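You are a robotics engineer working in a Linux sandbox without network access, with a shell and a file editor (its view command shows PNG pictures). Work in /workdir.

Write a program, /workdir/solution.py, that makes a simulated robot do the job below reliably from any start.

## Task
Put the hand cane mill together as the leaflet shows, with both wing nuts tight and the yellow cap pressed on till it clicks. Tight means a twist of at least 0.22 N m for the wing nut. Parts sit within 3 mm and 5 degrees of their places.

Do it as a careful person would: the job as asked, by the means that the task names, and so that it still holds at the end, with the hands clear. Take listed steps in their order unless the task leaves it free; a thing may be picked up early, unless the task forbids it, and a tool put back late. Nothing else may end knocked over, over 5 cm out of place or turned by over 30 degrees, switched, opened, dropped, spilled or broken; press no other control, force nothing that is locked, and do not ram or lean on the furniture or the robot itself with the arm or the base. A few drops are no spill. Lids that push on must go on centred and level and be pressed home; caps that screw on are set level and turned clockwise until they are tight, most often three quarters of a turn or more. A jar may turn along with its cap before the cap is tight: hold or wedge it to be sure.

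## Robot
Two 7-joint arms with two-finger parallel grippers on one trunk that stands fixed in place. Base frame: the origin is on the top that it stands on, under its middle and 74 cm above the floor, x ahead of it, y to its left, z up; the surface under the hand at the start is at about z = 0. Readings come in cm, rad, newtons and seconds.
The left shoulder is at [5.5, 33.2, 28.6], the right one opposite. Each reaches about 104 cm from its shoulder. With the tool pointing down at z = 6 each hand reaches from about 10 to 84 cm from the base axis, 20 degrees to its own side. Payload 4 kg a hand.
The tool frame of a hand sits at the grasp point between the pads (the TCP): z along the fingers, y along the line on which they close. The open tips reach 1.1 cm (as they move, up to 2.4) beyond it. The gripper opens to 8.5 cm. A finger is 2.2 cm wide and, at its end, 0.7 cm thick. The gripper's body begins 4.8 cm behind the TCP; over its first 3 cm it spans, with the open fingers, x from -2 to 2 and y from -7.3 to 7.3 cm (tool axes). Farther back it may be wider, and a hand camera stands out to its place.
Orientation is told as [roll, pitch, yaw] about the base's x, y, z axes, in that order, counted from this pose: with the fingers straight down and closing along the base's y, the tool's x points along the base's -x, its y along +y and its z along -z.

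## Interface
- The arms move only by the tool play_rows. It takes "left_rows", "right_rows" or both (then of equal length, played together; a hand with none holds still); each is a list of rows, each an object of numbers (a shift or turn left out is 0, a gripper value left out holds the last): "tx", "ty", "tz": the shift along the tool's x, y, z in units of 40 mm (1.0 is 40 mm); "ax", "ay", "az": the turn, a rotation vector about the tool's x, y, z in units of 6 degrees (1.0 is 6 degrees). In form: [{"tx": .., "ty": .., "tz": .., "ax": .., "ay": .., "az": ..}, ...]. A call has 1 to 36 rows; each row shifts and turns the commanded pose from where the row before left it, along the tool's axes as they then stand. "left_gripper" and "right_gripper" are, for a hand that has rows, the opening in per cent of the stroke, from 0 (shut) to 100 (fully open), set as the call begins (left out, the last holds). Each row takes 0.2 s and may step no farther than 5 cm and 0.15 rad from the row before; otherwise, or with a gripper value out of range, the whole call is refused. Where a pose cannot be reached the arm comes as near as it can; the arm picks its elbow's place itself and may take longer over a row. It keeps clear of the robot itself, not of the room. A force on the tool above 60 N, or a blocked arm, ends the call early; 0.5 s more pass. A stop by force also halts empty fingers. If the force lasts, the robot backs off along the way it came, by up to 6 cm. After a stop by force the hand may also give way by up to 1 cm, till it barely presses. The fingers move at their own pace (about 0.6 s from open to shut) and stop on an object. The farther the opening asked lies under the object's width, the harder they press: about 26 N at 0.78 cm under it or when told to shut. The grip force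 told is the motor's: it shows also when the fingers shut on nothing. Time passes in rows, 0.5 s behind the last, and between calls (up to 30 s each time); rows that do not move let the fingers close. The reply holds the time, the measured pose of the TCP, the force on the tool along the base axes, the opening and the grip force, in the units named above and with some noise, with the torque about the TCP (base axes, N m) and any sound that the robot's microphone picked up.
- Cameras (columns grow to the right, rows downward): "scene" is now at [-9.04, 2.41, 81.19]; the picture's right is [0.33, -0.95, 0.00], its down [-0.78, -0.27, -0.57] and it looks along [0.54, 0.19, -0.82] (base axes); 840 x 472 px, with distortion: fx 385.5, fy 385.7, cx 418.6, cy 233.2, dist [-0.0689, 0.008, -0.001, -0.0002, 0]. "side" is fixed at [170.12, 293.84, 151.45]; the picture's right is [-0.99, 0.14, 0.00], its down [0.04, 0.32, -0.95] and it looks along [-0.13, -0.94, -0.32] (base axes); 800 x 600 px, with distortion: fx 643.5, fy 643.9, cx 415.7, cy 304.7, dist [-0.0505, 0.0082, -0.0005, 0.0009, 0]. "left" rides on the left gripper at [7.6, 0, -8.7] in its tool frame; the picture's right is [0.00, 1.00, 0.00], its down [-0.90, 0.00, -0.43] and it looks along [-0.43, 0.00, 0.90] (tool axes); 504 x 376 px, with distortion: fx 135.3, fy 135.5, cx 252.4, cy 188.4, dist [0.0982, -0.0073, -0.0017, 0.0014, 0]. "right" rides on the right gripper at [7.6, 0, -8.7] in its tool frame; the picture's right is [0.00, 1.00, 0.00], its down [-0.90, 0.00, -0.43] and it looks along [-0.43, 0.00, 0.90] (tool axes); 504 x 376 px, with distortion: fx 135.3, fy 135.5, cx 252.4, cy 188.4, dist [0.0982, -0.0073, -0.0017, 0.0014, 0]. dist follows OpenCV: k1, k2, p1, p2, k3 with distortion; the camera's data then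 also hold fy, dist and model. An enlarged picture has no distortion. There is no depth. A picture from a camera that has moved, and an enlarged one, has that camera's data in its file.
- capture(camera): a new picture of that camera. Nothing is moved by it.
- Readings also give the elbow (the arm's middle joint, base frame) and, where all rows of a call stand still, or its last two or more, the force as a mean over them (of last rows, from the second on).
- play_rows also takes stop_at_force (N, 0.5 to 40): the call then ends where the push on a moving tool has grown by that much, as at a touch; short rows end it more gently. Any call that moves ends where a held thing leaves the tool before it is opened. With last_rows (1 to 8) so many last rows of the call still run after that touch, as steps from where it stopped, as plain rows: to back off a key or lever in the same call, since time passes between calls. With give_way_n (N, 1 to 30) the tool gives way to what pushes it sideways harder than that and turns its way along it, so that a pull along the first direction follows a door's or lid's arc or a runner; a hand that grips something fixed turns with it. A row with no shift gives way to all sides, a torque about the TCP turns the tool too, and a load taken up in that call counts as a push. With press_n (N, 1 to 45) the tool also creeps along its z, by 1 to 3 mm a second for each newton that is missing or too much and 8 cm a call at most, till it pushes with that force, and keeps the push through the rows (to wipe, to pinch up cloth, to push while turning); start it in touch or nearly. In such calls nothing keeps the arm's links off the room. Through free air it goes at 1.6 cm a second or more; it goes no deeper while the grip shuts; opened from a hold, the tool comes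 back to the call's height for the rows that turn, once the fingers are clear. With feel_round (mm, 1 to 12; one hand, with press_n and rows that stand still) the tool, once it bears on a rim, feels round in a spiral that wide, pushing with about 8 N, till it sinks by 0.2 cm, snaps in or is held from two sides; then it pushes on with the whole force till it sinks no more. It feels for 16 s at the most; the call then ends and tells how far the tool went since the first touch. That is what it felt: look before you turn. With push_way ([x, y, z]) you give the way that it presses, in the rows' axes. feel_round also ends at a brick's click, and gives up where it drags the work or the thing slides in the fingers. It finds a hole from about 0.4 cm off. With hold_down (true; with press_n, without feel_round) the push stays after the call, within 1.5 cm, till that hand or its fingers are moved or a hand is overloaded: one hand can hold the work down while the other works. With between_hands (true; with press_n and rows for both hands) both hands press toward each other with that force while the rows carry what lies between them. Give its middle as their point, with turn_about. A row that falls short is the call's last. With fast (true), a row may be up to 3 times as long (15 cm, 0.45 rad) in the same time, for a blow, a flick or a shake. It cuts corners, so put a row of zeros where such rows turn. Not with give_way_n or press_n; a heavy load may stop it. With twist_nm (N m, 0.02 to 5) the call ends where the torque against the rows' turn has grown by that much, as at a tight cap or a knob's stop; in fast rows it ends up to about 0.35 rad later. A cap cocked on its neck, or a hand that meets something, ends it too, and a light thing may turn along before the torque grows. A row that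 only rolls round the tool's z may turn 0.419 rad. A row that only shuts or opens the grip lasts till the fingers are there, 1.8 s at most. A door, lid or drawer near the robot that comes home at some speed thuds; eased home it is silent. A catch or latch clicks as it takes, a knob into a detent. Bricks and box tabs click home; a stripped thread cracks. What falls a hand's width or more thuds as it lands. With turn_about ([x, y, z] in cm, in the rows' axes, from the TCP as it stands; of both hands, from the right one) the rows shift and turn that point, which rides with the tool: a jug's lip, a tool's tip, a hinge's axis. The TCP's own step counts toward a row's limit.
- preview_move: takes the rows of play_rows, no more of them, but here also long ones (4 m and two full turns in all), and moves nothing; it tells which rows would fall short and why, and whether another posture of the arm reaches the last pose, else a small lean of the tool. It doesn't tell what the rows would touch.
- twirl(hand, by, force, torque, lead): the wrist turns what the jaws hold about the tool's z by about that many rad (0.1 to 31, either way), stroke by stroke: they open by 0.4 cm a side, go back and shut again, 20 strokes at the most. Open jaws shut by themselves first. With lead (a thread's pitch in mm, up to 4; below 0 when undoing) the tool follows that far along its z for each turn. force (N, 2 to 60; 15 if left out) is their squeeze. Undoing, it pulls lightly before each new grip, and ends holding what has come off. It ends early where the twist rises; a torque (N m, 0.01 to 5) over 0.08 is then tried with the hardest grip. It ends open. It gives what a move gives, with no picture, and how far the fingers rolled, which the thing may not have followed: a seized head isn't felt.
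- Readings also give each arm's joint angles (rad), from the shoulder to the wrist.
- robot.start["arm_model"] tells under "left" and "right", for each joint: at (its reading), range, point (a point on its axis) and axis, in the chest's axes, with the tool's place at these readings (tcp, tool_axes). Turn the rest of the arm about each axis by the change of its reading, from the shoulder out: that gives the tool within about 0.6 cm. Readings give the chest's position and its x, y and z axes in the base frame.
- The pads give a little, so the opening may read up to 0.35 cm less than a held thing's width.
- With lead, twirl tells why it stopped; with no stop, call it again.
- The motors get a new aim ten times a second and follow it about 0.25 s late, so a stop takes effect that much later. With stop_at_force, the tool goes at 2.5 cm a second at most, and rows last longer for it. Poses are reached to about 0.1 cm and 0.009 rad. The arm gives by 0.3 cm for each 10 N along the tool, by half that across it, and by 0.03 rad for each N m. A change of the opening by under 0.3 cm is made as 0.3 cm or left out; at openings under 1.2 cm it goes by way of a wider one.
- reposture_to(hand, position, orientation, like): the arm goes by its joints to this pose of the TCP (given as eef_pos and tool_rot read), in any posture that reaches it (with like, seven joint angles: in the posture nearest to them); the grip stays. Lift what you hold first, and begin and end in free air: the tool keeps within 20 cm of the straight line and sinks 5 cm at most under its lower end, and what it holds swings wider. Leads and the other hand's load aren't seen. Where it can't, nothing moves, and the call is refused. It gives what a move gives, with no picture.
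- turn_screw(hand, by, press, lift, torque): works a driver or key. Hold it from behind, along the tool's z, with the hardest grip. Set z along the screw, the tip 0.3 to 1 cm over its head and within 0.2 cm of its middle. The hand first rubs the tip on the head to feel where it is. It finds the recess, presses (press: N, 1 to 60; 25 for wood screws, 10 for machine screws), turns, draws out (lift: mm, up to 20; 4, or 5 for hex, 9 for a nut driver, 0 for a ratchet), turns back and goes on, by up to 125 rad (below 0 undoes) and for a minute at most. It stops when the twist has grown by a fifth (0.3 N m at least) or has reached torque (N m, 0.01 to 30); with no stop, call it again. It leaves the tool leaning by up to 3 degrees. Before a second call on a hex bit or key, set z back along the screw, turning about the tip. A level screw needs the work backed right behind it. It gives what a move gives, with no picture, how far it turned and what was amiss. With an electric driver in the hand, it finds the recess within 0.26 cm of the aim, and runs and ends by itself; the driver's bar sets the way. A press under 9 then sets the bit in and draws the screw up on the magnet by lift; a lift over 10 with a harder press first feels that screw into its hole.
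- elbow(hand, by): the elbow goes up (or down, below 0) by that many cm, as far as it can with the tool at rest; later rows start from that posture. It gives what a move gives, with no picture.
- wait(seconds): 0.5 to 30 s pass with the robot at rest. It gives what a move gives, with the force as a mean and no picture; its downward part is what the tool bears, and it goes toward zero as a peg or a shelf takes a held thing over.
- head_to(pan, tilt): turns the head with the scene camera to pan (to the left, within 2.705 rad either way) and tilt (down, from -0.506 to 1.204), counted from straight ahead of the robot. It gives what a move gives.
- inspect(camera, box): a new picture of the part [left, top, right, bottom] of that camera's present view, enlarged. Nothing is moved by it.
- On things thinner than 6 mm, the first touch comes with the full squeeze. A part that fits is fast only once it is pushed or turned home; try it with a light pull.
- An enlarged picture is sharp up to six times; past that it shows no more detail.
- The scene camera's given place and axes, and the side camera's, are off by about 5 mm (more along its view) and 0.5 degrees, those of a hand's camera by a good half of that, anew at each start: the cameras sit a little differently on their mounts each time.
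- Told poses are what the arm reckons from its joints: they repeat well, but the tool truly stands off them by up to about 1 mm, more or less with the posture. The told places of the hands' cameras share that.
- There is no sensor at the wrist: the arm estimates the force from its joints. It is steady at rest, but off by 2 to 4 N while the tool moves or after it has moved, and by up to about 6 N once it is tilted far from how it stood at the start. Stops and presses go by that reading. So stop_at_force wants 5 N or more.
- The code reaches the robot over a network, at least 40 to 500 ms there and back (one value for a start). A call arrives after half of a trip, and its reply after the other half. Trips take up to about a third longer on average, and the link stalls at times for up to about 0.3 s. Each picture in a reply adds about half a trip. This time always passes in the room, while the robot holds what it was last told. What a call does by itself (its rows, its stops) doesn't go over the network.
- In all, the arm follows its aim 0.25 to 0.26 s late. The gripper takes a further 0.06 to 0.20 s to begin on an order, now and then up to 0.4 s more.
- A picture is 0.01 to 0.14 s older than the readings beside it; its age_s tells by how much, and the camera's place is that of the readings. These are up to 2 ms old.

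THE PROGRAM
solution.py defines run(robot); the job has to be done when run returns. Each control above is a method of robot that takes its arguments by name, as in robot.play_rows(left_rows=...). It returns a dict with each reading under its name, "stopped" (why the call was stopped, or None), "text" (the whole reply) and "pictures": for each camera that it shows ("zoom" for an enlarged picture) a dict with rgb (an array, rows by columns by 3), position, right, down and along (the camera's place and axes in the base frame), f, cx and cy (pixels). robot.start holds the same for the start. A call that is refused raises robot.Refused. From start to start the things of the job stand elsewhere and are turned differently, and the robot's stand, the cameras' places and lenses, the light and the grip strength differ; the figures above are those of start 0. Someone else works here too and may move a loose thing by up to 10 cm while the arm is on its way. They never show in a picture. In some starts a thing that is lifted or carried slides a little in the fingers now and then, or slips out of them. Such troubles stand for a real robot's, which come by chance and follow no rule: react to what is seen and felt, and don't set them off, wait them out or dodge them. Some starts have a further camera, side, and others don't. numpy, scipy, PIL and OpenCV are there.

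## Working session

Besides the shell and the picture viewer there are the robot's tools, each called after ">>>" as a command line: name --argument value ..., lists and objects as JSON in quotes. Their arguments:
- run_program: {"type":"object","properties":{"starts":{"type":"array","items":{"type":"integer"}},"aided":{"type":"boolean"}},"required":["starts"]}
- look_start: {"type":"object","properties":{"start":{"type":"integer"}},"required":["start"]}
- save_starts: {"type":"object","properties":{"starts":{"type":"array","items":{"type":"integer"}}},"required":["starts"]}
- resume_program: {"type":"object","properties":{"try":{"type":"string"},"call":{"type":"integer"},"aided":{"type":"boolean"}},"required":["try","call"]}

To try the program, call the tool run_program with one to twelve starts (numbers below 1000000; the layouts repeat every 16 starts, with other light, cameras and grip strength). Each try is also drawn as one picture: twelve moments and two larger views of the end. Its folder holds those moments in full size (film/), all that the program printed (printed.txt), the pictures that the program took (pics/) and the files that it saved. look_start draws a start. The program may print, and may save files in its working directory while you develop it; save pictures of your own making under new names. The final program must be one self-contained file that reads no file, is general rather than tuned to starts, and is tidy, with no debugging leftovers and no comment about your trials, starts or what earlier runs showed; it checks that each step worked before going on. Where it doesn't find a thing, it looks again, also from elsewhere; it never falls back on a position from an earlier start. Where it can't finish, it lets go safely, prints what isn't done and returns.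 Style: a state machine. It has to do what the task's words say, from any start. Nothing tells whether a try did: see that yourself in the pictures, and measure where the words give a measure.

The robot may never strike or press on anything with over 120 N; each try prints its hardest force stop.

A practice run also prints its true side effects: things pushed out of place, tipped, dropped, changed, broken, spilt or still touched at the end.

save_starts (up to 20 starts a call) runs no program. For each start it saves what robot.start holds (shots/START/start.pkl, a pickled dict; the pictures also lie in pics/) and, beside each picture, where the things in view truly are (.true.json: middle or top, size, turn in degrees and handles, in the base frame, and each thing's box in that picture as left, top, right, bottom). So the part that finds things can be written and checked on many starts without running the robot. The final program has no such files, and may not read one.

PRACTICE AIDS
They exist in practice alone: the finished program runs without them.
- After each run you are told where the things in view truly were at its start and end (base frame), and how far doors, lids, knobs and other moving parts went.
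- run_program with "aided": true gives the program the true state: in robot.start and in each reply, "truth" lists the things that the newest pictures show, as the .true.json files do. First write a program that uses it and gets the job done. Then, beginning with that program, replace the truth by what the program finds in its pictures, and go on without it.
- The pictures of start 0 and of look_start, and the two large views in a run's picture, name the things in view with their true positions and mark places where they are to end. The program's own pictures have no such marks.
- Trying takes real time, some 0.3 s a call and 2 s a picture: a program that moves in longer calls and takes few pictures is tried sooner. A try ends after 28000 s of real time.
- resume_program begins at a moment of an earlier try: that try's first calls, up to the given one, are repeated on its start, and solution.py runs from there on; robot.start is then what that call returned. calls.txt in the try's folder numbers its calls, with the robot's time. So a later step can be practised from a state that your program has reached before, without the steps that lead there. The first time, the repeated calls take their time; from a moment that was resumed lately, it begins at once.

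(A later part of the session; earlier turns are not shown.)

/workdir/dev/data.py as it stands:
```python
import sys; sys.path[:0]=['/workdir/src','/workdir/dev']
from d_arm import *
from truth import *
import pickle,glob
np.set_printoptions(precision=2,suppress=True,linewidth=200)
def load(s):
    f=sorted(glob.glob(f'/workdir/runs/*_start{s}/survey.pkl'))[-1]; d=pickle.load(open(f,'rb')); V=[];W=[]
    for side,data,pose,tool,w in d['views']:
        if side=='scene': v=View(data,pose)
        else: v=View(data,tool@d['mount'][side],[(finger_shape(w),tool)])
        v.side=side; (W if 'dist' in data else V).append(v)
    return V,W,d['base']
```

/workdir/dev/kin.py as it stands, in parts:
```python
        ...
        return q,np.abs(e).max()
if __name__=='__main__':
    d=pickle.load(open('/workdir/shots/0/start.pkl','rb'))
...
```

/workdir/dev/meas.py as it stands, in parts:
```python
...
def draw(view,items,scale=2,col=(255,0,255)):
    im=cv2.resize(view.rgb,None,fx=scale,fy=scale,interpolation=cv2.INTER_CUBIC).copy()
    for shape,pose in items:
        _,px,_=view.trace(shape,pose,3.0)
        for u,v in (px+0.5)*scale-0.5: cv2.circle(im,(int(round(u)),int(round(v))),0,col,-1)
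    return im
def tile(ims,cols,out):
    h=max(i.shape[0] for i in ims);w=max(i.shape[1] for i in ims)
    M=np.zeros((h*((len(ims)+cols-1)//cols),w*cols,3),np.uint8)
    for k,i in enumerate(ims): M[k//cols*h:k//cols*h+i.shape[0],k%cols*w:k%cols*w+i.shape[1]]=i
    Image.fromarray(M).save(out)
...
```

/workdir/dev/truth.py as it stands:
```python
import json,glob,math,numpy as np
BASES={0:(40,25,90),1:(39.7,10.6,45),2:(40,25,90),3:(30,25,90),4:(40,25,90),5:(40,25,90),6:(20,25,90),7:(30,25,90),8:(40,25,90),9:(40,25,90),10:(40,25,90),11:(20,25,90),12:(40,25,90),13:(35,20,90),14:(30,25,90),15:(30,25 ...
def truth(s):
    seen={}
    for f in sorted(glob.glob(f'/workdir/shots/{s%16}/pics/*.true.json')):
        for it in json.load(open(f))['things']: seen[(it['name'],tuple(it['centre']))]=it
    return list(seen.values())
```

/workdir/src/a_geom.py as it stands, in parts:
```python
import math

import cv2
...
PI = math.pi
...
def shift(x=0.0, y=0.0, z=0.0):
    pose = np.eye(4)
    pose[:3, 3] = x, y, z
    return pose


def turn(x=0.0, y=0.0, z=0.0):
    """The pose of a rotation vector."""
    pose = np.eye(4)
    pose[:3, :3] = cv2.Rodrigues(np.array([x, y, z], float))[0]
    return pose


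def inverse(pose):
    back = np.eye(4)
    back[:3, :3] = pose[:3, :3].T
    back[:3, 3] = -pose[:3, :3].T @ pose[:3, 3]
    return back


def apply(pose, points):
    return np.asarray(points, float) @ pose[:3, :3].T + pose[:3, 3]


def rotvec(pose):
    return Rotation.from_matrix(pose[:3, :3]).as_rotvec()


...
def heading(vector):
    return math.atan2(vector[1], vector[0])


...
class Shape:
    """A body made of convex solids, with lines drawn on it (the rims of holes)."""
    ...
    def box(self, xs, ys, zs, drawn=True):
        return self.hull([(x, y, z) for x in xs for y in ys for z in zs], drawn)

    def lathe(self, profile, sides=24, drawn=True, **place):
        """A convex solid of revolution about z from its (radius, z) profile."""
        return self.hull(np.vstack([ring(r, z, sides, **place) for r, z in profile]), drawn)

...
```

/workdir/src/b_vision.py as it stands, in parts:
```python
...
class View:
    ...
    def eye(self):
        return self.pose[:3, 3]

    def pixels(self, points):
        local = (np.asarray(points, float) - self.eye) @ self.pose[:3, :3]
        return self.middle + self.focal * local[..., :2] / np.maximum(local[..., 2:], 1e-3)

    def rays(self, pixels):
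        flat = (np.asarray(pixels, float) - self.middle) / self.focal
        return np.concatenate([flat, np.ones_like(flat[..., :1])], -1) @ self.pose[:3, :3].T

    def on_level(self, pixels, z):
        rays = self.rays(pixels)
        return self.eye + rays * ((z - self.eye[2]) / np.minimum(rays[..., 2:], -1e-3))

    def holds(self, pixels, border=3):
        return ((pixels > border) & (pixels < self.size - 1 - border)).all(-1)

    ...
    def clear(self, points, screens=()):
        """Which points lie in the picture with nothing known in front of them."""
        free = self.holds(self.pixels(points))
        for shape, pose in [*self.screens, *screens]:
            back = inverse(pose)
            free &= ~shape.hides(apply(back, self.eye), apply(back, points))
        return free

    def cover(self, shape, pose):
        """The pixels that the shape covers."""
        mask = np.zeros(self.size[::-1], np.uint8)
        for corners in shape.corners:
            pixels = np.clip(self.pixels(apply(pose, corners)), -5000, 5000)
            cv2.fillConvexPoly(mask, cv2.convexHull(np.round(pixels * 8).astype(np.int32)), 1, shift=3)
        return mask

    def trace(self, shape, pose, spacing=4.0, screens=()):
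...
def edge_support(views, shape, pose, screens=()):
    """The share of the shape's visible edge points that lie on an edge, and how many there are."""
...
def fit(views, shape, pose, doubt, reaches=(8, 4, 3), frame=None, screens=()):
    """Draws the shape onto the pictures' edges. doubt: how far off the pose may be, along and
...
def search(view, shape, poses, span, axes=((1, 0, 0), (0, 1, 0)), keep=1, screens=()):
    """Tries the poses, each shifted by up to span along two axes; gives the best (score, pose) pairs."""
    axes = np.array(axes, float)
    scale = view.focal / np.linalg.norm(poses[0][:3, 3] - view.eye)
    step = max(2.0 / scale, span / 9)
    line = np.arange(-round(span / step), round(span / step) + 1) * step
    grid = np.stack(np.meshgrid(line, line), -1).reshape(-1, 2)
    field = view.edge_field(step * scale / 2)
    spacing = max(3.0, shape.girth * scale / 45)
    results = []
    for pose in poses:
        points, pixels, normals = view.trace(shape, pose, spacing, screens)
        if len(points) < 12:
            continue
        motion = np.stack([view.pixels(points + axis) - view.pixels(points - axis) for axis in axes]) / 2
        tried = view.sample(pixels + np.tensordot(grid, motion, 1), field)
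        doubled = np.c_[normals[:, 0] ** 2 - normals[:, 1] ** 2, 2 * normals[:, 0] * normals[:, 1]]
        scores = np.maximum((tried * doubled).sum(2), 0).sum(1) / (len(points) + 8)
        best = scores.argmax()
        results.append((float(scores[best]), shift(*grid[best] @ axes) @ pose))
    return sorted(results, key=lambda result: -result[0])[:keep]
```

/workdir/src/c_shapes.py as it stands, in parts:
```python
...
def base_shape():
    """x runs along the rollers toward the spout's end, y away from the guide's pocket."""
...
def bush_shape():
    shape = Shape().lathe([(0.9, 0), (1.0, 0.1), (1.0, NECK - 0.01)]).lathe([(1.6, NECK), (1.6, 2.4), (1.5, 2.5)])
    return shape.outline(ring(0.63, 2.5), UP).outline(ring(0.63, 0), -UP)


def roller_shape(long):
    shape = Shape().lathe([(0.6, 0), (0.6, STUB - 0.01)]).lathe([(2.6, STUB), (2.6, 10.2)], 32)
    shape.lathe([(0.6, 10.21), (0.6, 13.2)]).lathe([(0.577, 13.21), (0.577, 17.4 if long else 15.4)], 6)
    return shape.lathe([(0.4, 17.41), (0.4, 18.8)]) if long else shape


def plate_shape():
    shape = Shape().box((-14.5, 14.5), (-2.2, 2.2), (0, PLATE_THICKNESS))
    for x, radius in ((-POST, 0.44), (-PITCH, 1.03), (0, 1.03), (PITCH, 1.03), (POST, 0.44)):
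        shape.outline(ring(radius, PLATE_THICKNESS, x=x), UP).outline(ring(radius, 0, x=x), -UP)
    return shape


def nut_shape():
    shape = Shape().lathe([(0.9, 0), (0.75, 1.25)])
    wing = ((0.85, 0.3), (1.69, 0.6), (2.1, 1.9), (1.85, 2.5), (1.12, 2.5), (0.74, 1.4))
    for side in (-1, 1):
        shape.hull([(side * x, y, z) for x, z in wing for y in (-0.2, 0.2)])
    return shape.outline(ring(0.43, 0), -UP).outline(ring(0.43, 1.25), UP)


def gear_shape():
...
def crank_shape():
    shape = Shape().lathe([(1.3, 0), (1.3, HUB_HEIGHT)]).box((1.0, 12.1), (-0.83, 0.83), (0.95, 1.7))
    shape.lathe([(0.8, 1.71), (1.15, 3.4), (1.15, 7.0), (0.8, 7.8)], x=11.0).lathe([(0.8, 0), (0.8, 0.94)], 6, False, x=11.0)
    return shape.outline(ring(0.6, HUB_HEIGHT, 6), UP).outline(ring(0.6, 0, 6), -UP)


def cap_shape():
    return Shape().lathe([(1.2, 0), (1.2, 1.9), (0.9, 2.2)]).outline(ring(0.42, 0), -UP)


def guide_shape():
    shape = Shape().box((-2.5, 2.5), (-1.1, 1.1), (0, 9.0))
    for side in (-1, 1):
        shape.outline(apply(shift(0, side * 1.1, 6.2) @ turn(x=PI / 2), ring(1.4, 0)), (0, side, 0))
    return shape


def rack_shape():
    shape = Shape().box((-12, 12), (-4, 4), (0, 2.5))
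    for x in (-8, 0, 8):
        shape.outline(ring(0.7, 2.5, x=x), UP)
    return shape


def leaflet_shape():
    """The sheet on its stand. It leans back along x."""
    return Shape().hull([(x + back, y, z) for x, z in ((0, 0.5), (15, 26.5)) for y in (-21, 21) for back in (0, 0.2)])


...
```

View /tmp/a.png

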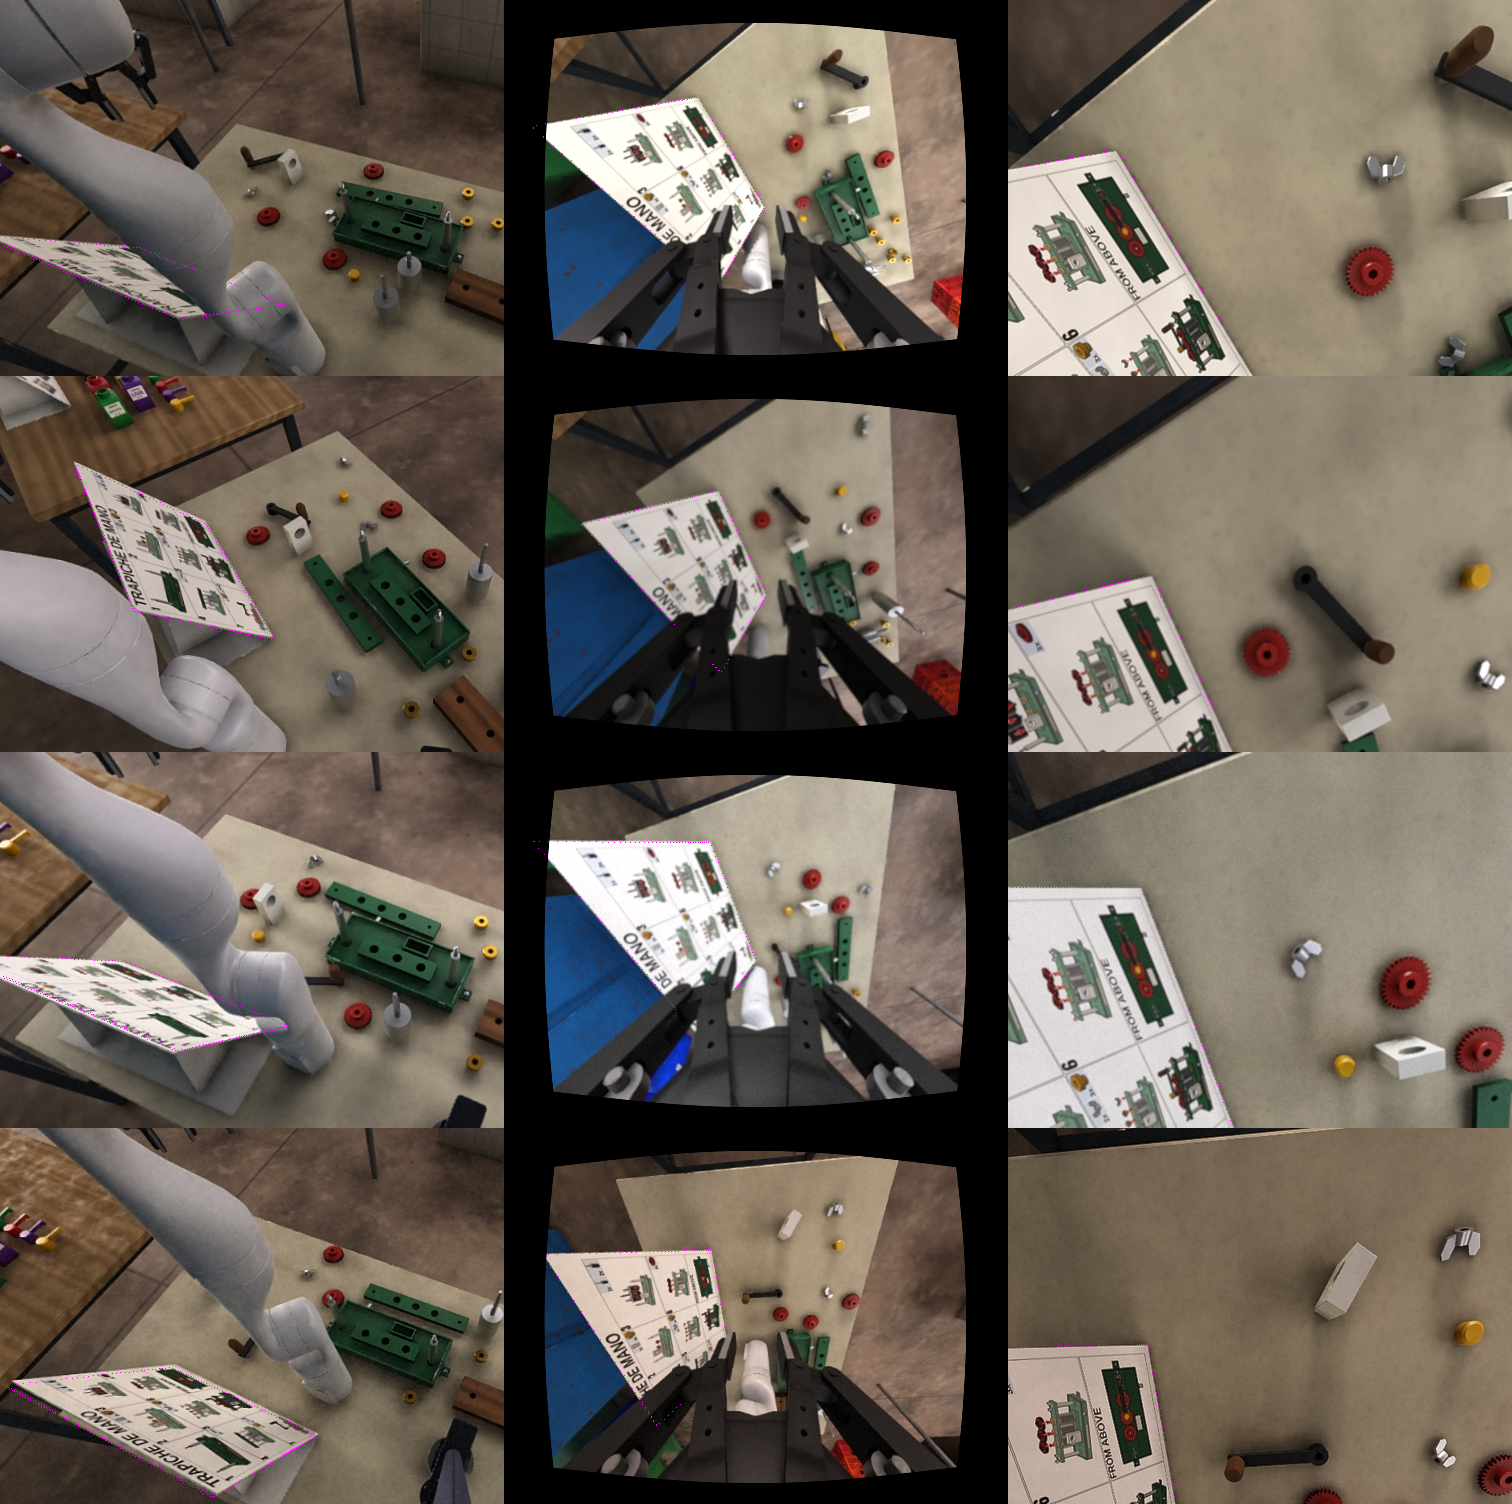

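```bash
cd /workdir && cat > src/e_kinds.py <<'E'
from d_arm import *  # DEV


# ----------------------------------------------------------------------------------------------
# The kinds of things: how they look and how they can lie
# ----------------------------------------------------------------------------------------------
class Kind:
    """middle: the point that looks like its middle. spot: half the width of its patch of colour.
    rests: for each way of lying on the table, the tilt and the turn after which it looks the same."""

    def __init__(self, name, count, shape, colour, middle, spot, rests):
        self.name, self.count, self.shape, self.colour = name, count, shape, colour
        self.middle, self.spot = np.array(middle, float), spot
        self.corners = np.vstack(shape.corners)
        self.radius = float(np.linalg.norm(self.corners - self.middle, axis=1).max())
        self.rests = []
        for tilt, period in rests:
            x, y, _ = apply(tilt, self.middle)
            self.rests.append((shift(-x, -y, -apply(tilt, self.corners)[:, 2].min()) @ tilt, period))

    def turns(self, rest):
        """Its poses in that rest about the origin, fine enough for a search."""
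        pose, period = self.rests[rest]
        spread = np.linalg.norm(apply(pose, self.corners)[:, :2], axis=1).max()
        count = max(1, round(period / min(0.26, 0.75 / spread)))
        return [turn(z=period * k / count) @ pose for k in range(count)]


class Thing:
    """One thing of a kind, where it was last seen."""

    def __init__(self, kind, pose, rest=0, score=1.0):
        self.kind, self.pose, self.rest, self.score = kind, pose, rest, score

    @property
    def middle(self):
        return apply(self.pose, self.kind.middle)

    @property
    def body(self):
        return self.kind.shape, self.pose


UPRIGHT, UPSIDE_DOWN, ON_SIDE, ON_FACE = np.eye(4), turn(x=PI), turn(y=PI / 2), turn(x=PI / 2)
FULL = 2 * PI
BASE = Kind("base", 1, base_shape(), "green", (0, -0.85, 2.5), 6.0, [(UPRIGHT, FULL)])
RACK = Kind("rack", 1, rack_shape(), "brown", (0, 0, 2.5), 4.0, [(UPRIGHT, PI)])
LEAFLET = Kind("leaflet", 1, leaflet_shape(), "pale", (7.5, 0, 13.5), 12.0, [(UPRIGHT, FULL)])
PLATE = Kind("plate", 1, plate_shape(), "green", (0, 0, 0.7), 2.2, [(UPRIGHT, PI)])
BUSH = Kind("bush", 6, bush_shape(), "yellow", (0, 0, 1.5), 1.6, [(UPRIGHT, 0), (UPSIDE_DOWN, 0), (turn(y=1.107), FULL), (ON_SIDE, FULL)])
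CAP = Kind("cap", 1, cap_shape(), "yellow", (0, 0, 1.1), 1.2, [(UPRIGHT, 0), (UPSIDE_DOWN, 0), (ON_SIDE, FULL)])
GEAR = Kind("gear", 3, gear_shape(), "red", (0, 0, 1.2), 2.8, [(UPRIGHT, PI / 3), (UPSIDE_DOWN, PI / 3)])
CRANK = Kind("crank", 1, crank_shape(), "black", (4.5, 0, 1.4), 1.0, [(UPRIGHT, FULL), (ON_FACE, FULL), (turn(x=-PI / 2), FULL)])
SHORT = Kind("short roller", 2, roller_shape(False), "pale", (0, 0, 7.7), 2.6, [(UPRIGHT, 0), (ON_SIDE, FULL)])
LONG = Kind("long roller", 1, roller_shape(True), "pale", (0, 0, 7.7), 2.6, [(UPRIGHT, 0), (ON_SIDE, FULL)])
GUIDE = Kind("cane guide", 1, guide_shape(), "pale", (0, 0, 4.5), 1.8,
             [(UPRIGHT, PI), (UPSIDE_DOWN, PI), (ON_FACE, FULL), (ON_SIDE, FULL)])
NUT = Kind("wing nut", 2, nut_shape(), "pale", (0, 0, 1.25), 1.2, [(UPRIGHT, PI), (turn(x=1.97), FULL)])
PARTS = (PLATE, GEAR, BUSH, CAP, CRANK, SHORT, LONG, GUIDE, NUT)
E
cat > src/f_find.py <<'E'
from e_kinds import *  # DEV


# ----------------------------------------------------------------------------------------------
# Finding things in pictures
# ----------------------------------------------------------------------------------------------
FLAT = np.array([0.6, 0.6, 0, 0, 0, 0.15])  # how far off a thing that was seen on the table may be


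def colours(view, region):
    """Masks of the parts' colours in the region, told apart from the table's, which fills most of it."""
    logs = np.log(cv2.GaussianBlur(view.smooth, (0, 0), 1.0) + 4)
    tones = np.dstack([logs[..., 0] - logs[..., 1], logs[..., 2] - logs[..., 1], logs[..., 1]])
    samples = tones[::4, ::4][region[::4, ::4]]
    table = np.array([0.09, -0.19, 0])
    for near in (0.3, 0.15, 0.08):
        close = np.abs(samples - table)[:, :2].max(1) < near
        table = np.median(samples[close], 0) if close.any() else table
    red, blue, light = np.moveaxis(tones - table, 2, 0)
    grey = (np.abs(red + 0.05) < 0.2) & (blue - red > 0.085)
    masks = dict(red=(red > 0.62) & (blue > -0.3), yellow=(blue < -0.5) & (red > 0.05), green=red < -0.35,
                 brown=(red > 0.25) & (red < 0.62) & (blue > -0.5) & (blue < -0.05),
                 black=grey & (light < -0.9), pale=grey & (light > -1.0) | (np.abs(red) < 0.2) & (blue > -0.1) & (light > 0.55))
    return {name: mask & region for name, mask in masks.items()}


def prepare(view, area):
    """Notes the colours in the part of the view that shows the area (a shape and its pose) unhidden."""
    region = view.cover(*area)
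    for shape, pose in view.screens:
        region &= 1 - cv2.dilate(view.cover(shape, pose), np.ones((7, 7), np.uint8))
    view.region = region > 0
    view.colours = colours(view, view.region)


def agreement(views, thing, screens=()):
    """How well the thing's edges and colour show, from 0 to 1, in the two views that show it best."""
    scores = []
    for view in views:
        if not view.clear(thing.middle[None])[0]:
            continue
        edges, count = edge_support([view], *thing.body, screens)
        inside = view.cover(*thing.body)
        reach = 2 * round(0.25 * thing.kind.spot * view.scale(thing.middle)) + 3
        around = cv2.dilate(inside, np.ones((reach, reach), np.uint8)) > inside
        mask, inside = view.colours[thing.kind.colour], (inside > 0) & view.region
        if inside.sum() > 30:
            colour = min(1, 2.5 * mask[inside].mean()) * (1 - 0.8 * mask[around].mean() if around.any() else 1)
            whole = view.holds(view.pixels(apply(thing.pose, thing.kind.corners))).mean()
            scores.append(edges * count / (count + 6) * colour * (0.6 + 0.4 * whole))
    scores = sorted(scores, reverse=True) + [0.0]
    return 0.9 * scores[0] if len(scores) < 3 else 0.6 * scores[0] + 0.4 * scores[1]


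def refit(views, thing, doubt=FLAT, reaches=(6, 4, 3), screens=()):
    near = [view for view in views if view.holds(view.pixels(thing.middle), -thing.kind.radius * view.scale(thing.middle))]
    thing.pose = fit(near, *thing.body, doubt, reaches, shift(*thing.middle), screens)
    thing.score = agreement(near, thing, screens)
    return thing


def patches(view, mask, spot):
    """The middles of the patches in a mask that are about spot cm in half width, the fullest first."""
    size = spot * view.scale(view.on_level(view.size / 2, 0))
    fill = cv2.GaussianBlur(mask.astype(np.float32), (0, 0), size * 0.9)
    found = []
    while fill.max() > 0.12 and len(found) < 14:
        row, column = np.unravel_index(fill.argmax(), fill.shape)
        found.append(np.array([column, row], float))
        cv2.circle(fill, (int(column), int(row)), int(2.2 * size), 0, -1)
    return found


def guesses(view, kind, pixel):
    """The ways in which a thing of this kind could lie at that pixel, each fitted to this view."""
    found = []
    for rest, (pose, _) in enumerate(kind.rests):
        x, y, _ = view.on_level(pixel, apply(pose, kind.middle)[2])
        span = max(1.5, 0.55 * np.linalg.norm(apply(pose, kind.corners)[:, :2], axis=1).max(), 0.25 * kind.radius)
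        for score, best in search(view, kind.shape, [shift(x, y) @ turned for turned in kind.turns(rest)], span, keep=2):
            if score > 0.12:
                found.append(refit([view], Thing(kind, best, rest)))
    return found


def overlap(one, other):
    """Whether two things would stand in each other."""
    if np.linalg.norm(one.middle - other.middle) > one.kind.radius + other.kind.radius:
        return False
    hulls = [cv2.convexHull(apply(thing.pose, thing.kind.corners)[:, :2].astype(np.float32)) for thing in (one, other)]
    return cv2.intersectConvexConvex(*hulls)[0] > 0.45 * min(map(cv2.contourArea, hulls))


def candidates(views, kinds, known=()):
    """All readings of the coloured patches that the known things leave unexplained."""
    found = []
    for view in views:
        for colour in dict.fromkeys(kind.colour for kind in kinds):
            alike = [kind for kind in kinds if kind.colour == colour]
            spot, tried = min(kind.spot for kind in alike), []
            for pixel in patches(view, unexplained(view, colour, [*known, *found]), spot):
                if not unexplained(view, colour, [*known, *found], 0)[int(pixel[1]), int(pixel[0])] is None:
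                    pass
                tried = [guess for kind in alike for guess in guesses(view, kind, pixel)]
                tried = sorted(tried, key=lambda guess: -guess.score)[:4]
                found += [refit(views, guess) for guess in tried if guess.score > 0.25]
    return found
E
echo
```

```text
(no output)
```

```bash
cd /workdir && python3 - <<'E'
p='src/b_vision.py'; s=open(p).read()
s=s.replace('''    def rays(self''','''    def scale(self, point):
        """Pixels to a cm at that point."""
        return self.focal / max((point - self.eye) @ self.pose[:3, 2], 3.0)

    def rays(self''')
s=s.replace("scale = view.focal / np.linalg.norm(poses[0][:3, 3] - view.eye)","scale = view.scale(poses[0][:3, 3])")
s=s.replace('''    def cover(self, shape, pose):
        """The pixels that the shape covers."""''','''    def cover(self, shape, pose, border=0):
        """The pixels that the shape covers, with a border of so many pixels."""''')
s=s.replace('''shift=3)
        return mask
''','''shift=3)
        return cv2.dilate(mask, np.ones((2 * border + 1,) * 2, np.uint8)) > 0
''')
open(p,'w').write(s)
p='src/f_find.py'; s=open(p).read()
a=s.index('def prepare'); b=s.index('def refit')
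s=s[:a]+'''def prepare(view, area):
    """Notes the colours in the part of the view that shows the area (a shape and its pose) unhidden."""
    view.region = view.cover(*area)
    for screen in view.screens:
        view.region &= ~view.cover(*screen, 3)
    view.colours = colours(view, view.region)
    return view


def agreement(views, thing, screens=()):
    """How well the thing's edges and colour show, from 0 to 1, in the two views that show it best."""
    scores = []
    for view in views:
        inside = view.cover(*thing.body)
        if not view.clear(thing.middle[None])[0] or (inside & view.region).sum() < 30:
            continue
        edges, count = edge_support([view], *thing.body, screens)
        around = view.cover(*thing.body, 2 + round(0.25 * thing.kind.spot * view.scale(thing.middle))) & ~inside
        mask = view.colours[thing.kind.colour]
        colour = min(1, 2.5 * mask[inside & view.region].mean()) * (1 - 0.8 * mask[around].sum() / (around.sum() + 1))
        whole = view.holds(view.pixels(apply(thing.pose, thing.kind.corners))).mean()
        scores.append(edges * count / (count + 6) * colour * (0.5 + 0.5 * whole))
    best = sorted(scores, reverse=True)[:2] or [0.0]
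    return max(0.9 * best[0] if len(best) < 2 else 0.7 * best[0] + 0.3 * best[1], 0.8 * best[0])


'''+s[b:]
a=s.index('def patches'); b=s.index('def guesses')
s=s[:a]+s[b:]
a=s.index('def candidates')
s=s[:a]+'''def candidates(views, kinds, known=()):
    """The likely readings of all coloured patches that the known things leave unexplained."""
    found = []
    for view, colour in itertools.product(views, dict.fromkeys(kind.colour for kind in kinds)):
        alike = [kind for kind in kinds if kind.colour == colour]
        size = min(kind.spot for kind in alike) * view.scale(view.on_level(view.size / 2, 0))
        mask, fresh = view.colours[colour].astype(np.uint8), [*known, *found]
        for _ in range(14):
            for thing in fresh:
                if thing.score > SURE:
                    mask[view.cover(*thing.body, 4)] = 0
            fill = cv2.GaussianBlur(mask.astype(np.float32), (0, 0), 0.9 * size)
            if fill.max() < 0.13:
                break
            pixel = np.array(np.unravel_index(fill.argmax(), fill.shape)[::-1])
            cv2.circle(mask, pixel.tolist(), int(1.8 * size), 0, -1)
            tried = sorted((guess for kind in alike for guess in guesses(view, kind, pixel)), key=lambda guess: -guess.score)
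            fresh = [refit(views, guess) for guess in tried[:4] if guess.score > 0.25]
            found += fresh
    return found


def recognise(views, wanted, known=()):
    """The things of the wanted kinds (one entry for each thing) that show in the views."""
    wanted, found = list(wanted), []
    for thing in sorted(candidates(views, list(dict.fromkeys(wanted)), known), key=lambda thing: -thing.score):
        if thing.score > LIKELY and thing.kind in wanted and not any(overlap(thing, other) for other in [*known, *found]):
            wanted.remove(thing.kind)
            found.append(thing)
    return found
'''
s=s.replace("FLAT =","LIKELY, SURE = 0.36, 0.5  # scores of agreement\nFLAT =")
open(p,'w').write(s)
p='src/a_geom.py'; s=open(p).read()
s=s.replace("import math\n","import itertools\nimport math\n")
open(p,'w').write(s)
E
cat > dev/t_find.py <<'E'
import sys; sys.path[:0]=['/workdir/dev']
from data import *
from f_find import *
import f_find,time
from meas import draw,tile
NAME={'flanged bush':'bush','short-shaft roller':'short roller','long-shaft roller':'long roller','bearing plate':'plate'}
AREA=Shape().box((-64,64),(-30,32),(0,12),False)
PILLAR=Shape().lathe([(5,0),(5,35)],12,False)
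def run(s,verbose=True):
    V,W,base=load(s); T=truth(s); t=time.time()
    B=Thing(BASE,fit(V,BASE.shape,base,np.array([1,1,0,0,0,.1]),(14,8,4,3)))
    X=apply(base,(38,25,0)); LF=LEAFLET.shape
    c=[fit(W+V,LF,p,np.array([1,1,1e-6,1e-6,1e-6,.1]),(10,6,3)) for w in W for _,p in search(w,LF,[shift(X[0],X[1])@turn(z=heading(base[:,1])+a) for a in np.radians(np.arange(-40,41,3))],18,keep=4)]
    L=Thing(LEAFLET,max(c,key=lambda p:edge_support(W+V,LF,p)[0]))
    for v in V:
        v.screens+=[L.body]+[(PILLAR,shift(6,y)) for y in(33,-33)]+[(Shape().lathe([(7,0),(7,35)],12,False),shift())]
        prepare(v,(AREA,base))
    tray=Thing(Kind('tray',1,Shape().box((-17.5,17.5),(-7.06,5.36),(0,3.8)),'green',(0,0,2),1,[]),B.pose)
    allc=[]
    oc=f_find.candidates
    def cand(*a): r=oc(*a); allc.extend(r); return r
    f_find.candidates=cand
    F=recognise(V,[k for k in (RACK,*PARTS) for _ in range(k.count)],[B,tray]); f_find.candidates=oc
    print('start',s,len(F),'t',round(time.time()-t),'cands',len(allc))
    row=[]
    for f in sorted(F,key=lambda f:f.kind.name):
        c=apply(f.pose,(f.kind.corners.min(0)+f.kind.corners.max(0))/2)
        d=[np.linalg.norm((c-it['centre'])[:2]) for it in T if NAME.get(it['name'],it['name'])==f.kind.name]
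        riv=max([o for o in allc if overlap(o,f) and (o.kind is not f.kind or o.rest!=f.rest or abs(rotvec(inverse(o.pose)@f.pose)).max()>.5 and f.kind.rests[f.rest][1]==FULL)],key=lambda o:o.score,default=None)
        row.append(f"{f.kind.name[:5]}{f.rest}:{f.score:.2f}/{min(d+[99]):.1f}"+(f"({riv.kind.name[:2]}{riv.rest} {riv.score:.2f})" if riv and riv.score>f.score-.12 else ''))
    print('  ',' '.join(row))
    print('   other',[(o.kind.name,round(o.score,2),o.middle[:2].round().tolist()) for o in sorted(allc,key=lambda o:-o.score) if not any(overlap(o,f) for f in F+[tray])][:3])
    return V,F
if __name__=='__main__':
    for s in map(int,sys.argv[1:]): V,F=run(s)
    tile([draw(v,[f.body for f in F],1) for v in V],4,'/tmp/a.png')
E
(python3 dev/t_find.py 0 1 2 3 > /tmp/o1 2>&1 &  python3 dev/t_find.py 4 5 6 7 8 > /tmp/o2 2>&1; wait); cat /tmp/o1 /tmp/o2
```

```text
start 0 19 t 29 cands 173
   bush0:0.84/0.1 bush0:0.82/0.0 bush0:0.81/0.0 bush0:0.80/0.1 bush2:0.77/0.1 bush0:0.73/0.0 cane 0:0.90/0.0 cap0:0.71/99.0 crank0:0.76/0.1 gear0:0.74/0.1 gear0:0.72/0.0 gear0:0.72/0.0 long 0:0.63/0.1(sh0 0.58) plate0:0.61/0.8 rack0:0.61/99.0 short1:0.72/0.3(sh1 0.61) short0:0.67/0.0(lo0 0.64) wing 1:0.73/24.8 wing 1:0.69/0.0
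   other [('crank', np.float64(0.49), [46.0, -47.0]), ('crank', np.float64(0.48), [46.0, 90.0]), ('crank', np.float64(0.46), [45.0, 90.0])]
start 1 19 t 23 cands 151
   bush0:0.81/0.0 bush0:0.78/0.2 bush0:0.73/0.1 bush0:0.72/0.0 bush0:0.65/0.6(bu1 0.64) bush0:0.61/0.2(bu2 0.56) cane 0:0.79/0.1(ca1 0.73) cap0:0.65/99.0(ca2 0.58) crank0:0.86/0.1 gear0:0.69/0.1 gear0:0.68/0.1 gear0:0.62/0.2 long 0:0.60/0.2(sh0 0.53) plate0:0.70/0.1 rack0:0.65/99.0 short1:0.68/0.2 short0:0.51/0.0(lo0 0.46) wing 1:0.70/26.2 wing 1:0.58/0.1
   other [('wing nut', np.float64(0.42), [50.0, 10.0]), ('wing nut', np.float64(0.34), [50.0, 11.0]), ('wing nut', np.float64(0.34), [50.0, 10.0])]
start 2 19 t 45 cands 207
   bush0:0.82/0.1 bush0:0.82/0.1 bush0:0.81/0.0 bush0:0.80/0.1 bush0:0.77/0.1 bush0:0.72/0.1 cane 0:0.74/0.1(ca1 0.63) cap0:0.68/99.0(ca2 0.60) crank0:0.80/0.1 gear0:0.66/0.0 gear0:0.66/0.0(ge1 0.54) gear0:0.61/0.0 long 0:0.44/0.1(sh0 0.48) plate0:0.61/5.6 rack0:0.54/99.0 short0:0.56/0.0(lo0 0.49) short0:0.52/0.1(lo0 0.47) wing 1:0.75/17.4 wing 1:0.69/0.1
   other [('bush', np.float64(0.5), [47.0, -44.0]), ('crank', np.float64(0.47), [47.0, -45.0]), ('crank', np.float64(0.47), [47.0, -45.0])]
start 3 19 t 24 cands 163
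   bush0:0.87/0.0 bush0:0.86/0.1 bush0:0.85/0.1 bush0:0.83/0.1 bush0:0.76/0.1 bush0:0.76/0.1 cane 0:0.83/0.1(ca1 0.77) cap0:0.68/99.0(ca1 0.60) crank0:0.72/0.1 gear0:0.70/0.0 gear0:0.68/0.0 gear0:0.62/0.1(ge1 0.57) long 0:0.58/0.1(sh0 0.57) plate0:0.67/5.6 rack0:0.75/99.0 short0:0.62/0.1(lo0 0.54) short0:0.62/0.1(lo0 0.54) wing 1:0.77/0.1 wing 1:0.70/30.9
   other [('crank', np.float64(0.53), [38.0, 90.0]), ('crank', np.float64(0.53), [38.0, 90.0]), ('crank', np.float64(0.49), [32.0, 90.0])]
start 4 19 t 26 cands 156
   bush0:0.86/0.1 bush0:0.84/0.0 bush0:0.84/0.1 bush0:0.82/0.0 bush0:0.80/0.1 bush0:0.77/0.0 cane 1:0.81/0.1 cap0:0.71/99.0(ca2 0.63) crank0:0.73/0.1 gear0:0.71/0.0 gear0:0.70/0.1 gear0:0.67/0.1(ge1 0.55) long 0:0.61/15.8(sh0 0.68) plate0:0.58/5.5 rack0:0.71/99.0 short1:0.73/0.2 short0:0.69/15.8(lo0 0.65) wing 1:0.75/20.7 wing 1:0.70/0.1
   other [('crank', np.float64(0.51), [48.0, 90.0]), ('crank', np.float64(0.49), [46.0, 90.0]), ('crank', np.float64(0.49), [45.0, 90.0])]
start 5 19 t 28 cands 163
   bush0:0.85/0.1 bush0:0.84/0.0 bush0:0.84/0.1 bush0:0.82/0.1 bush0:0.79/0.0 bush0:0.79/0.2 cane 0:0.86/0.1(ca1 0.78) cap0:0.70/99.0(ca2 0.69) crank0:0.83/0.0 gear0:0.76/0.1 gear0:0.64/0.1 gear1:0.59/0.6 long 0:0.55/0.0(sh0 0.50) plate0:0.51/2.1 rack0:0.79/99.0 short1:0.66/0.2(lo1 0.60) short0:0.63/0.1(lo0 0.56) wing 1:0.79/23.7 wing 1:0.65/0.2
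   other [('crank', np.float64(0.52), [47.0, -46.0]), ('crank', np.float64(0.52), [47.0, -46.0]), ('crank', np.float64(0.5), [45.0, 90.0])]
start 6 19 t 29 cands 121
   bush0:0.85/0.2 bush0:0.84/0.1 bush0:0.83/0.1 bush0:0.81/0.1 bush0:0.79/0.1 bush0:0.78/0.0 cane 0:0.79/0.1(ca1 0.74) cap0:0.71/99.0(ca1 0.66) crank0:0.82/0.1 gear0:0.75/0.1 gear0:0.73/0.1 gear0:0.70/0.1(ge1 0.59) long 0:0.53/0.1(sh0 0.56) plate0:0.88/0.1 rack0:0.70/99.0 short0:0.64/0.2(lo0 0.54) short0:0.56/32.0 wing 1:0.74/0.1 wing 1:0.73/23.5
   other [('short roller', np.float64(0.56), [22.0, -26.0]), ('long roller', np.float64(0.48), [22.0, -26.0]), ('wing nut', np.float64(0.41), [29.0, 33.0])]
start 7 19 t 24 cands 148
   bush0:0.87/0.1 bush0:0.87/0.1 bush0:0.85/0.0 bush0:0.85/0.1 bush0:0.85/0.0 bush0:0.81/0.2 cane 0:0.83/0.0(ca1 0.73) cap0:0.72/99.0(ca1 0.65) crank0:0.75/0.2 gear0:0.76/0.1 gear0:0.76/0.0 gear0:0.72/0.0 long 0:0.58/0.1(sh0 0.53) plate0:0.60/5.5 rack0:0.75/99.0 short0:0.63/0.0(lo0 0.55) short0:0.55/0.1(lo0 0.49) wing 1:0.73/0.1 wing 1:0.70/9.5
   other [('crank', np.float64(0.5), [38.0, 90.0]), ('crank', np.float64(0.49), [36.0, -46.0]), ('crank', np.float64(0.49), [36.0, -46.0])]
start 8 17 t 29 cands 108
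   bush0:0.84/0.2 bush0:0.79/0.1 bush0:0.78/0.1 bush0:0.77/0.1 bush0:0.76/0.1 cane 0:0.88/0.1(ca1 0.87) cap0:0.64/99.0(ca2 0.58) crank0:0.65/0.2 gear0:0.72/0.1 gear0:0.69/0.1 gear0:0.68/0.1 plate0:0.91/0.1 rack0:0.51/99.0 short1:0.69/0.2 short0:0.62/13.2(lo0 0.60) wing 1:0.73/0.2 wing 1:0.72/39.3
   other [('short roller', np.float64(0.58), [51.0, -8.0]), ('crank', np.float64(0.51), [46.0, -47.0]), ('crank', np.float64(0.47), [46.0, -48.0])]
```

```bash
cd /workdir && python3 dev/t_find.py 8 >/dev/null
```

```text
(no output)
```

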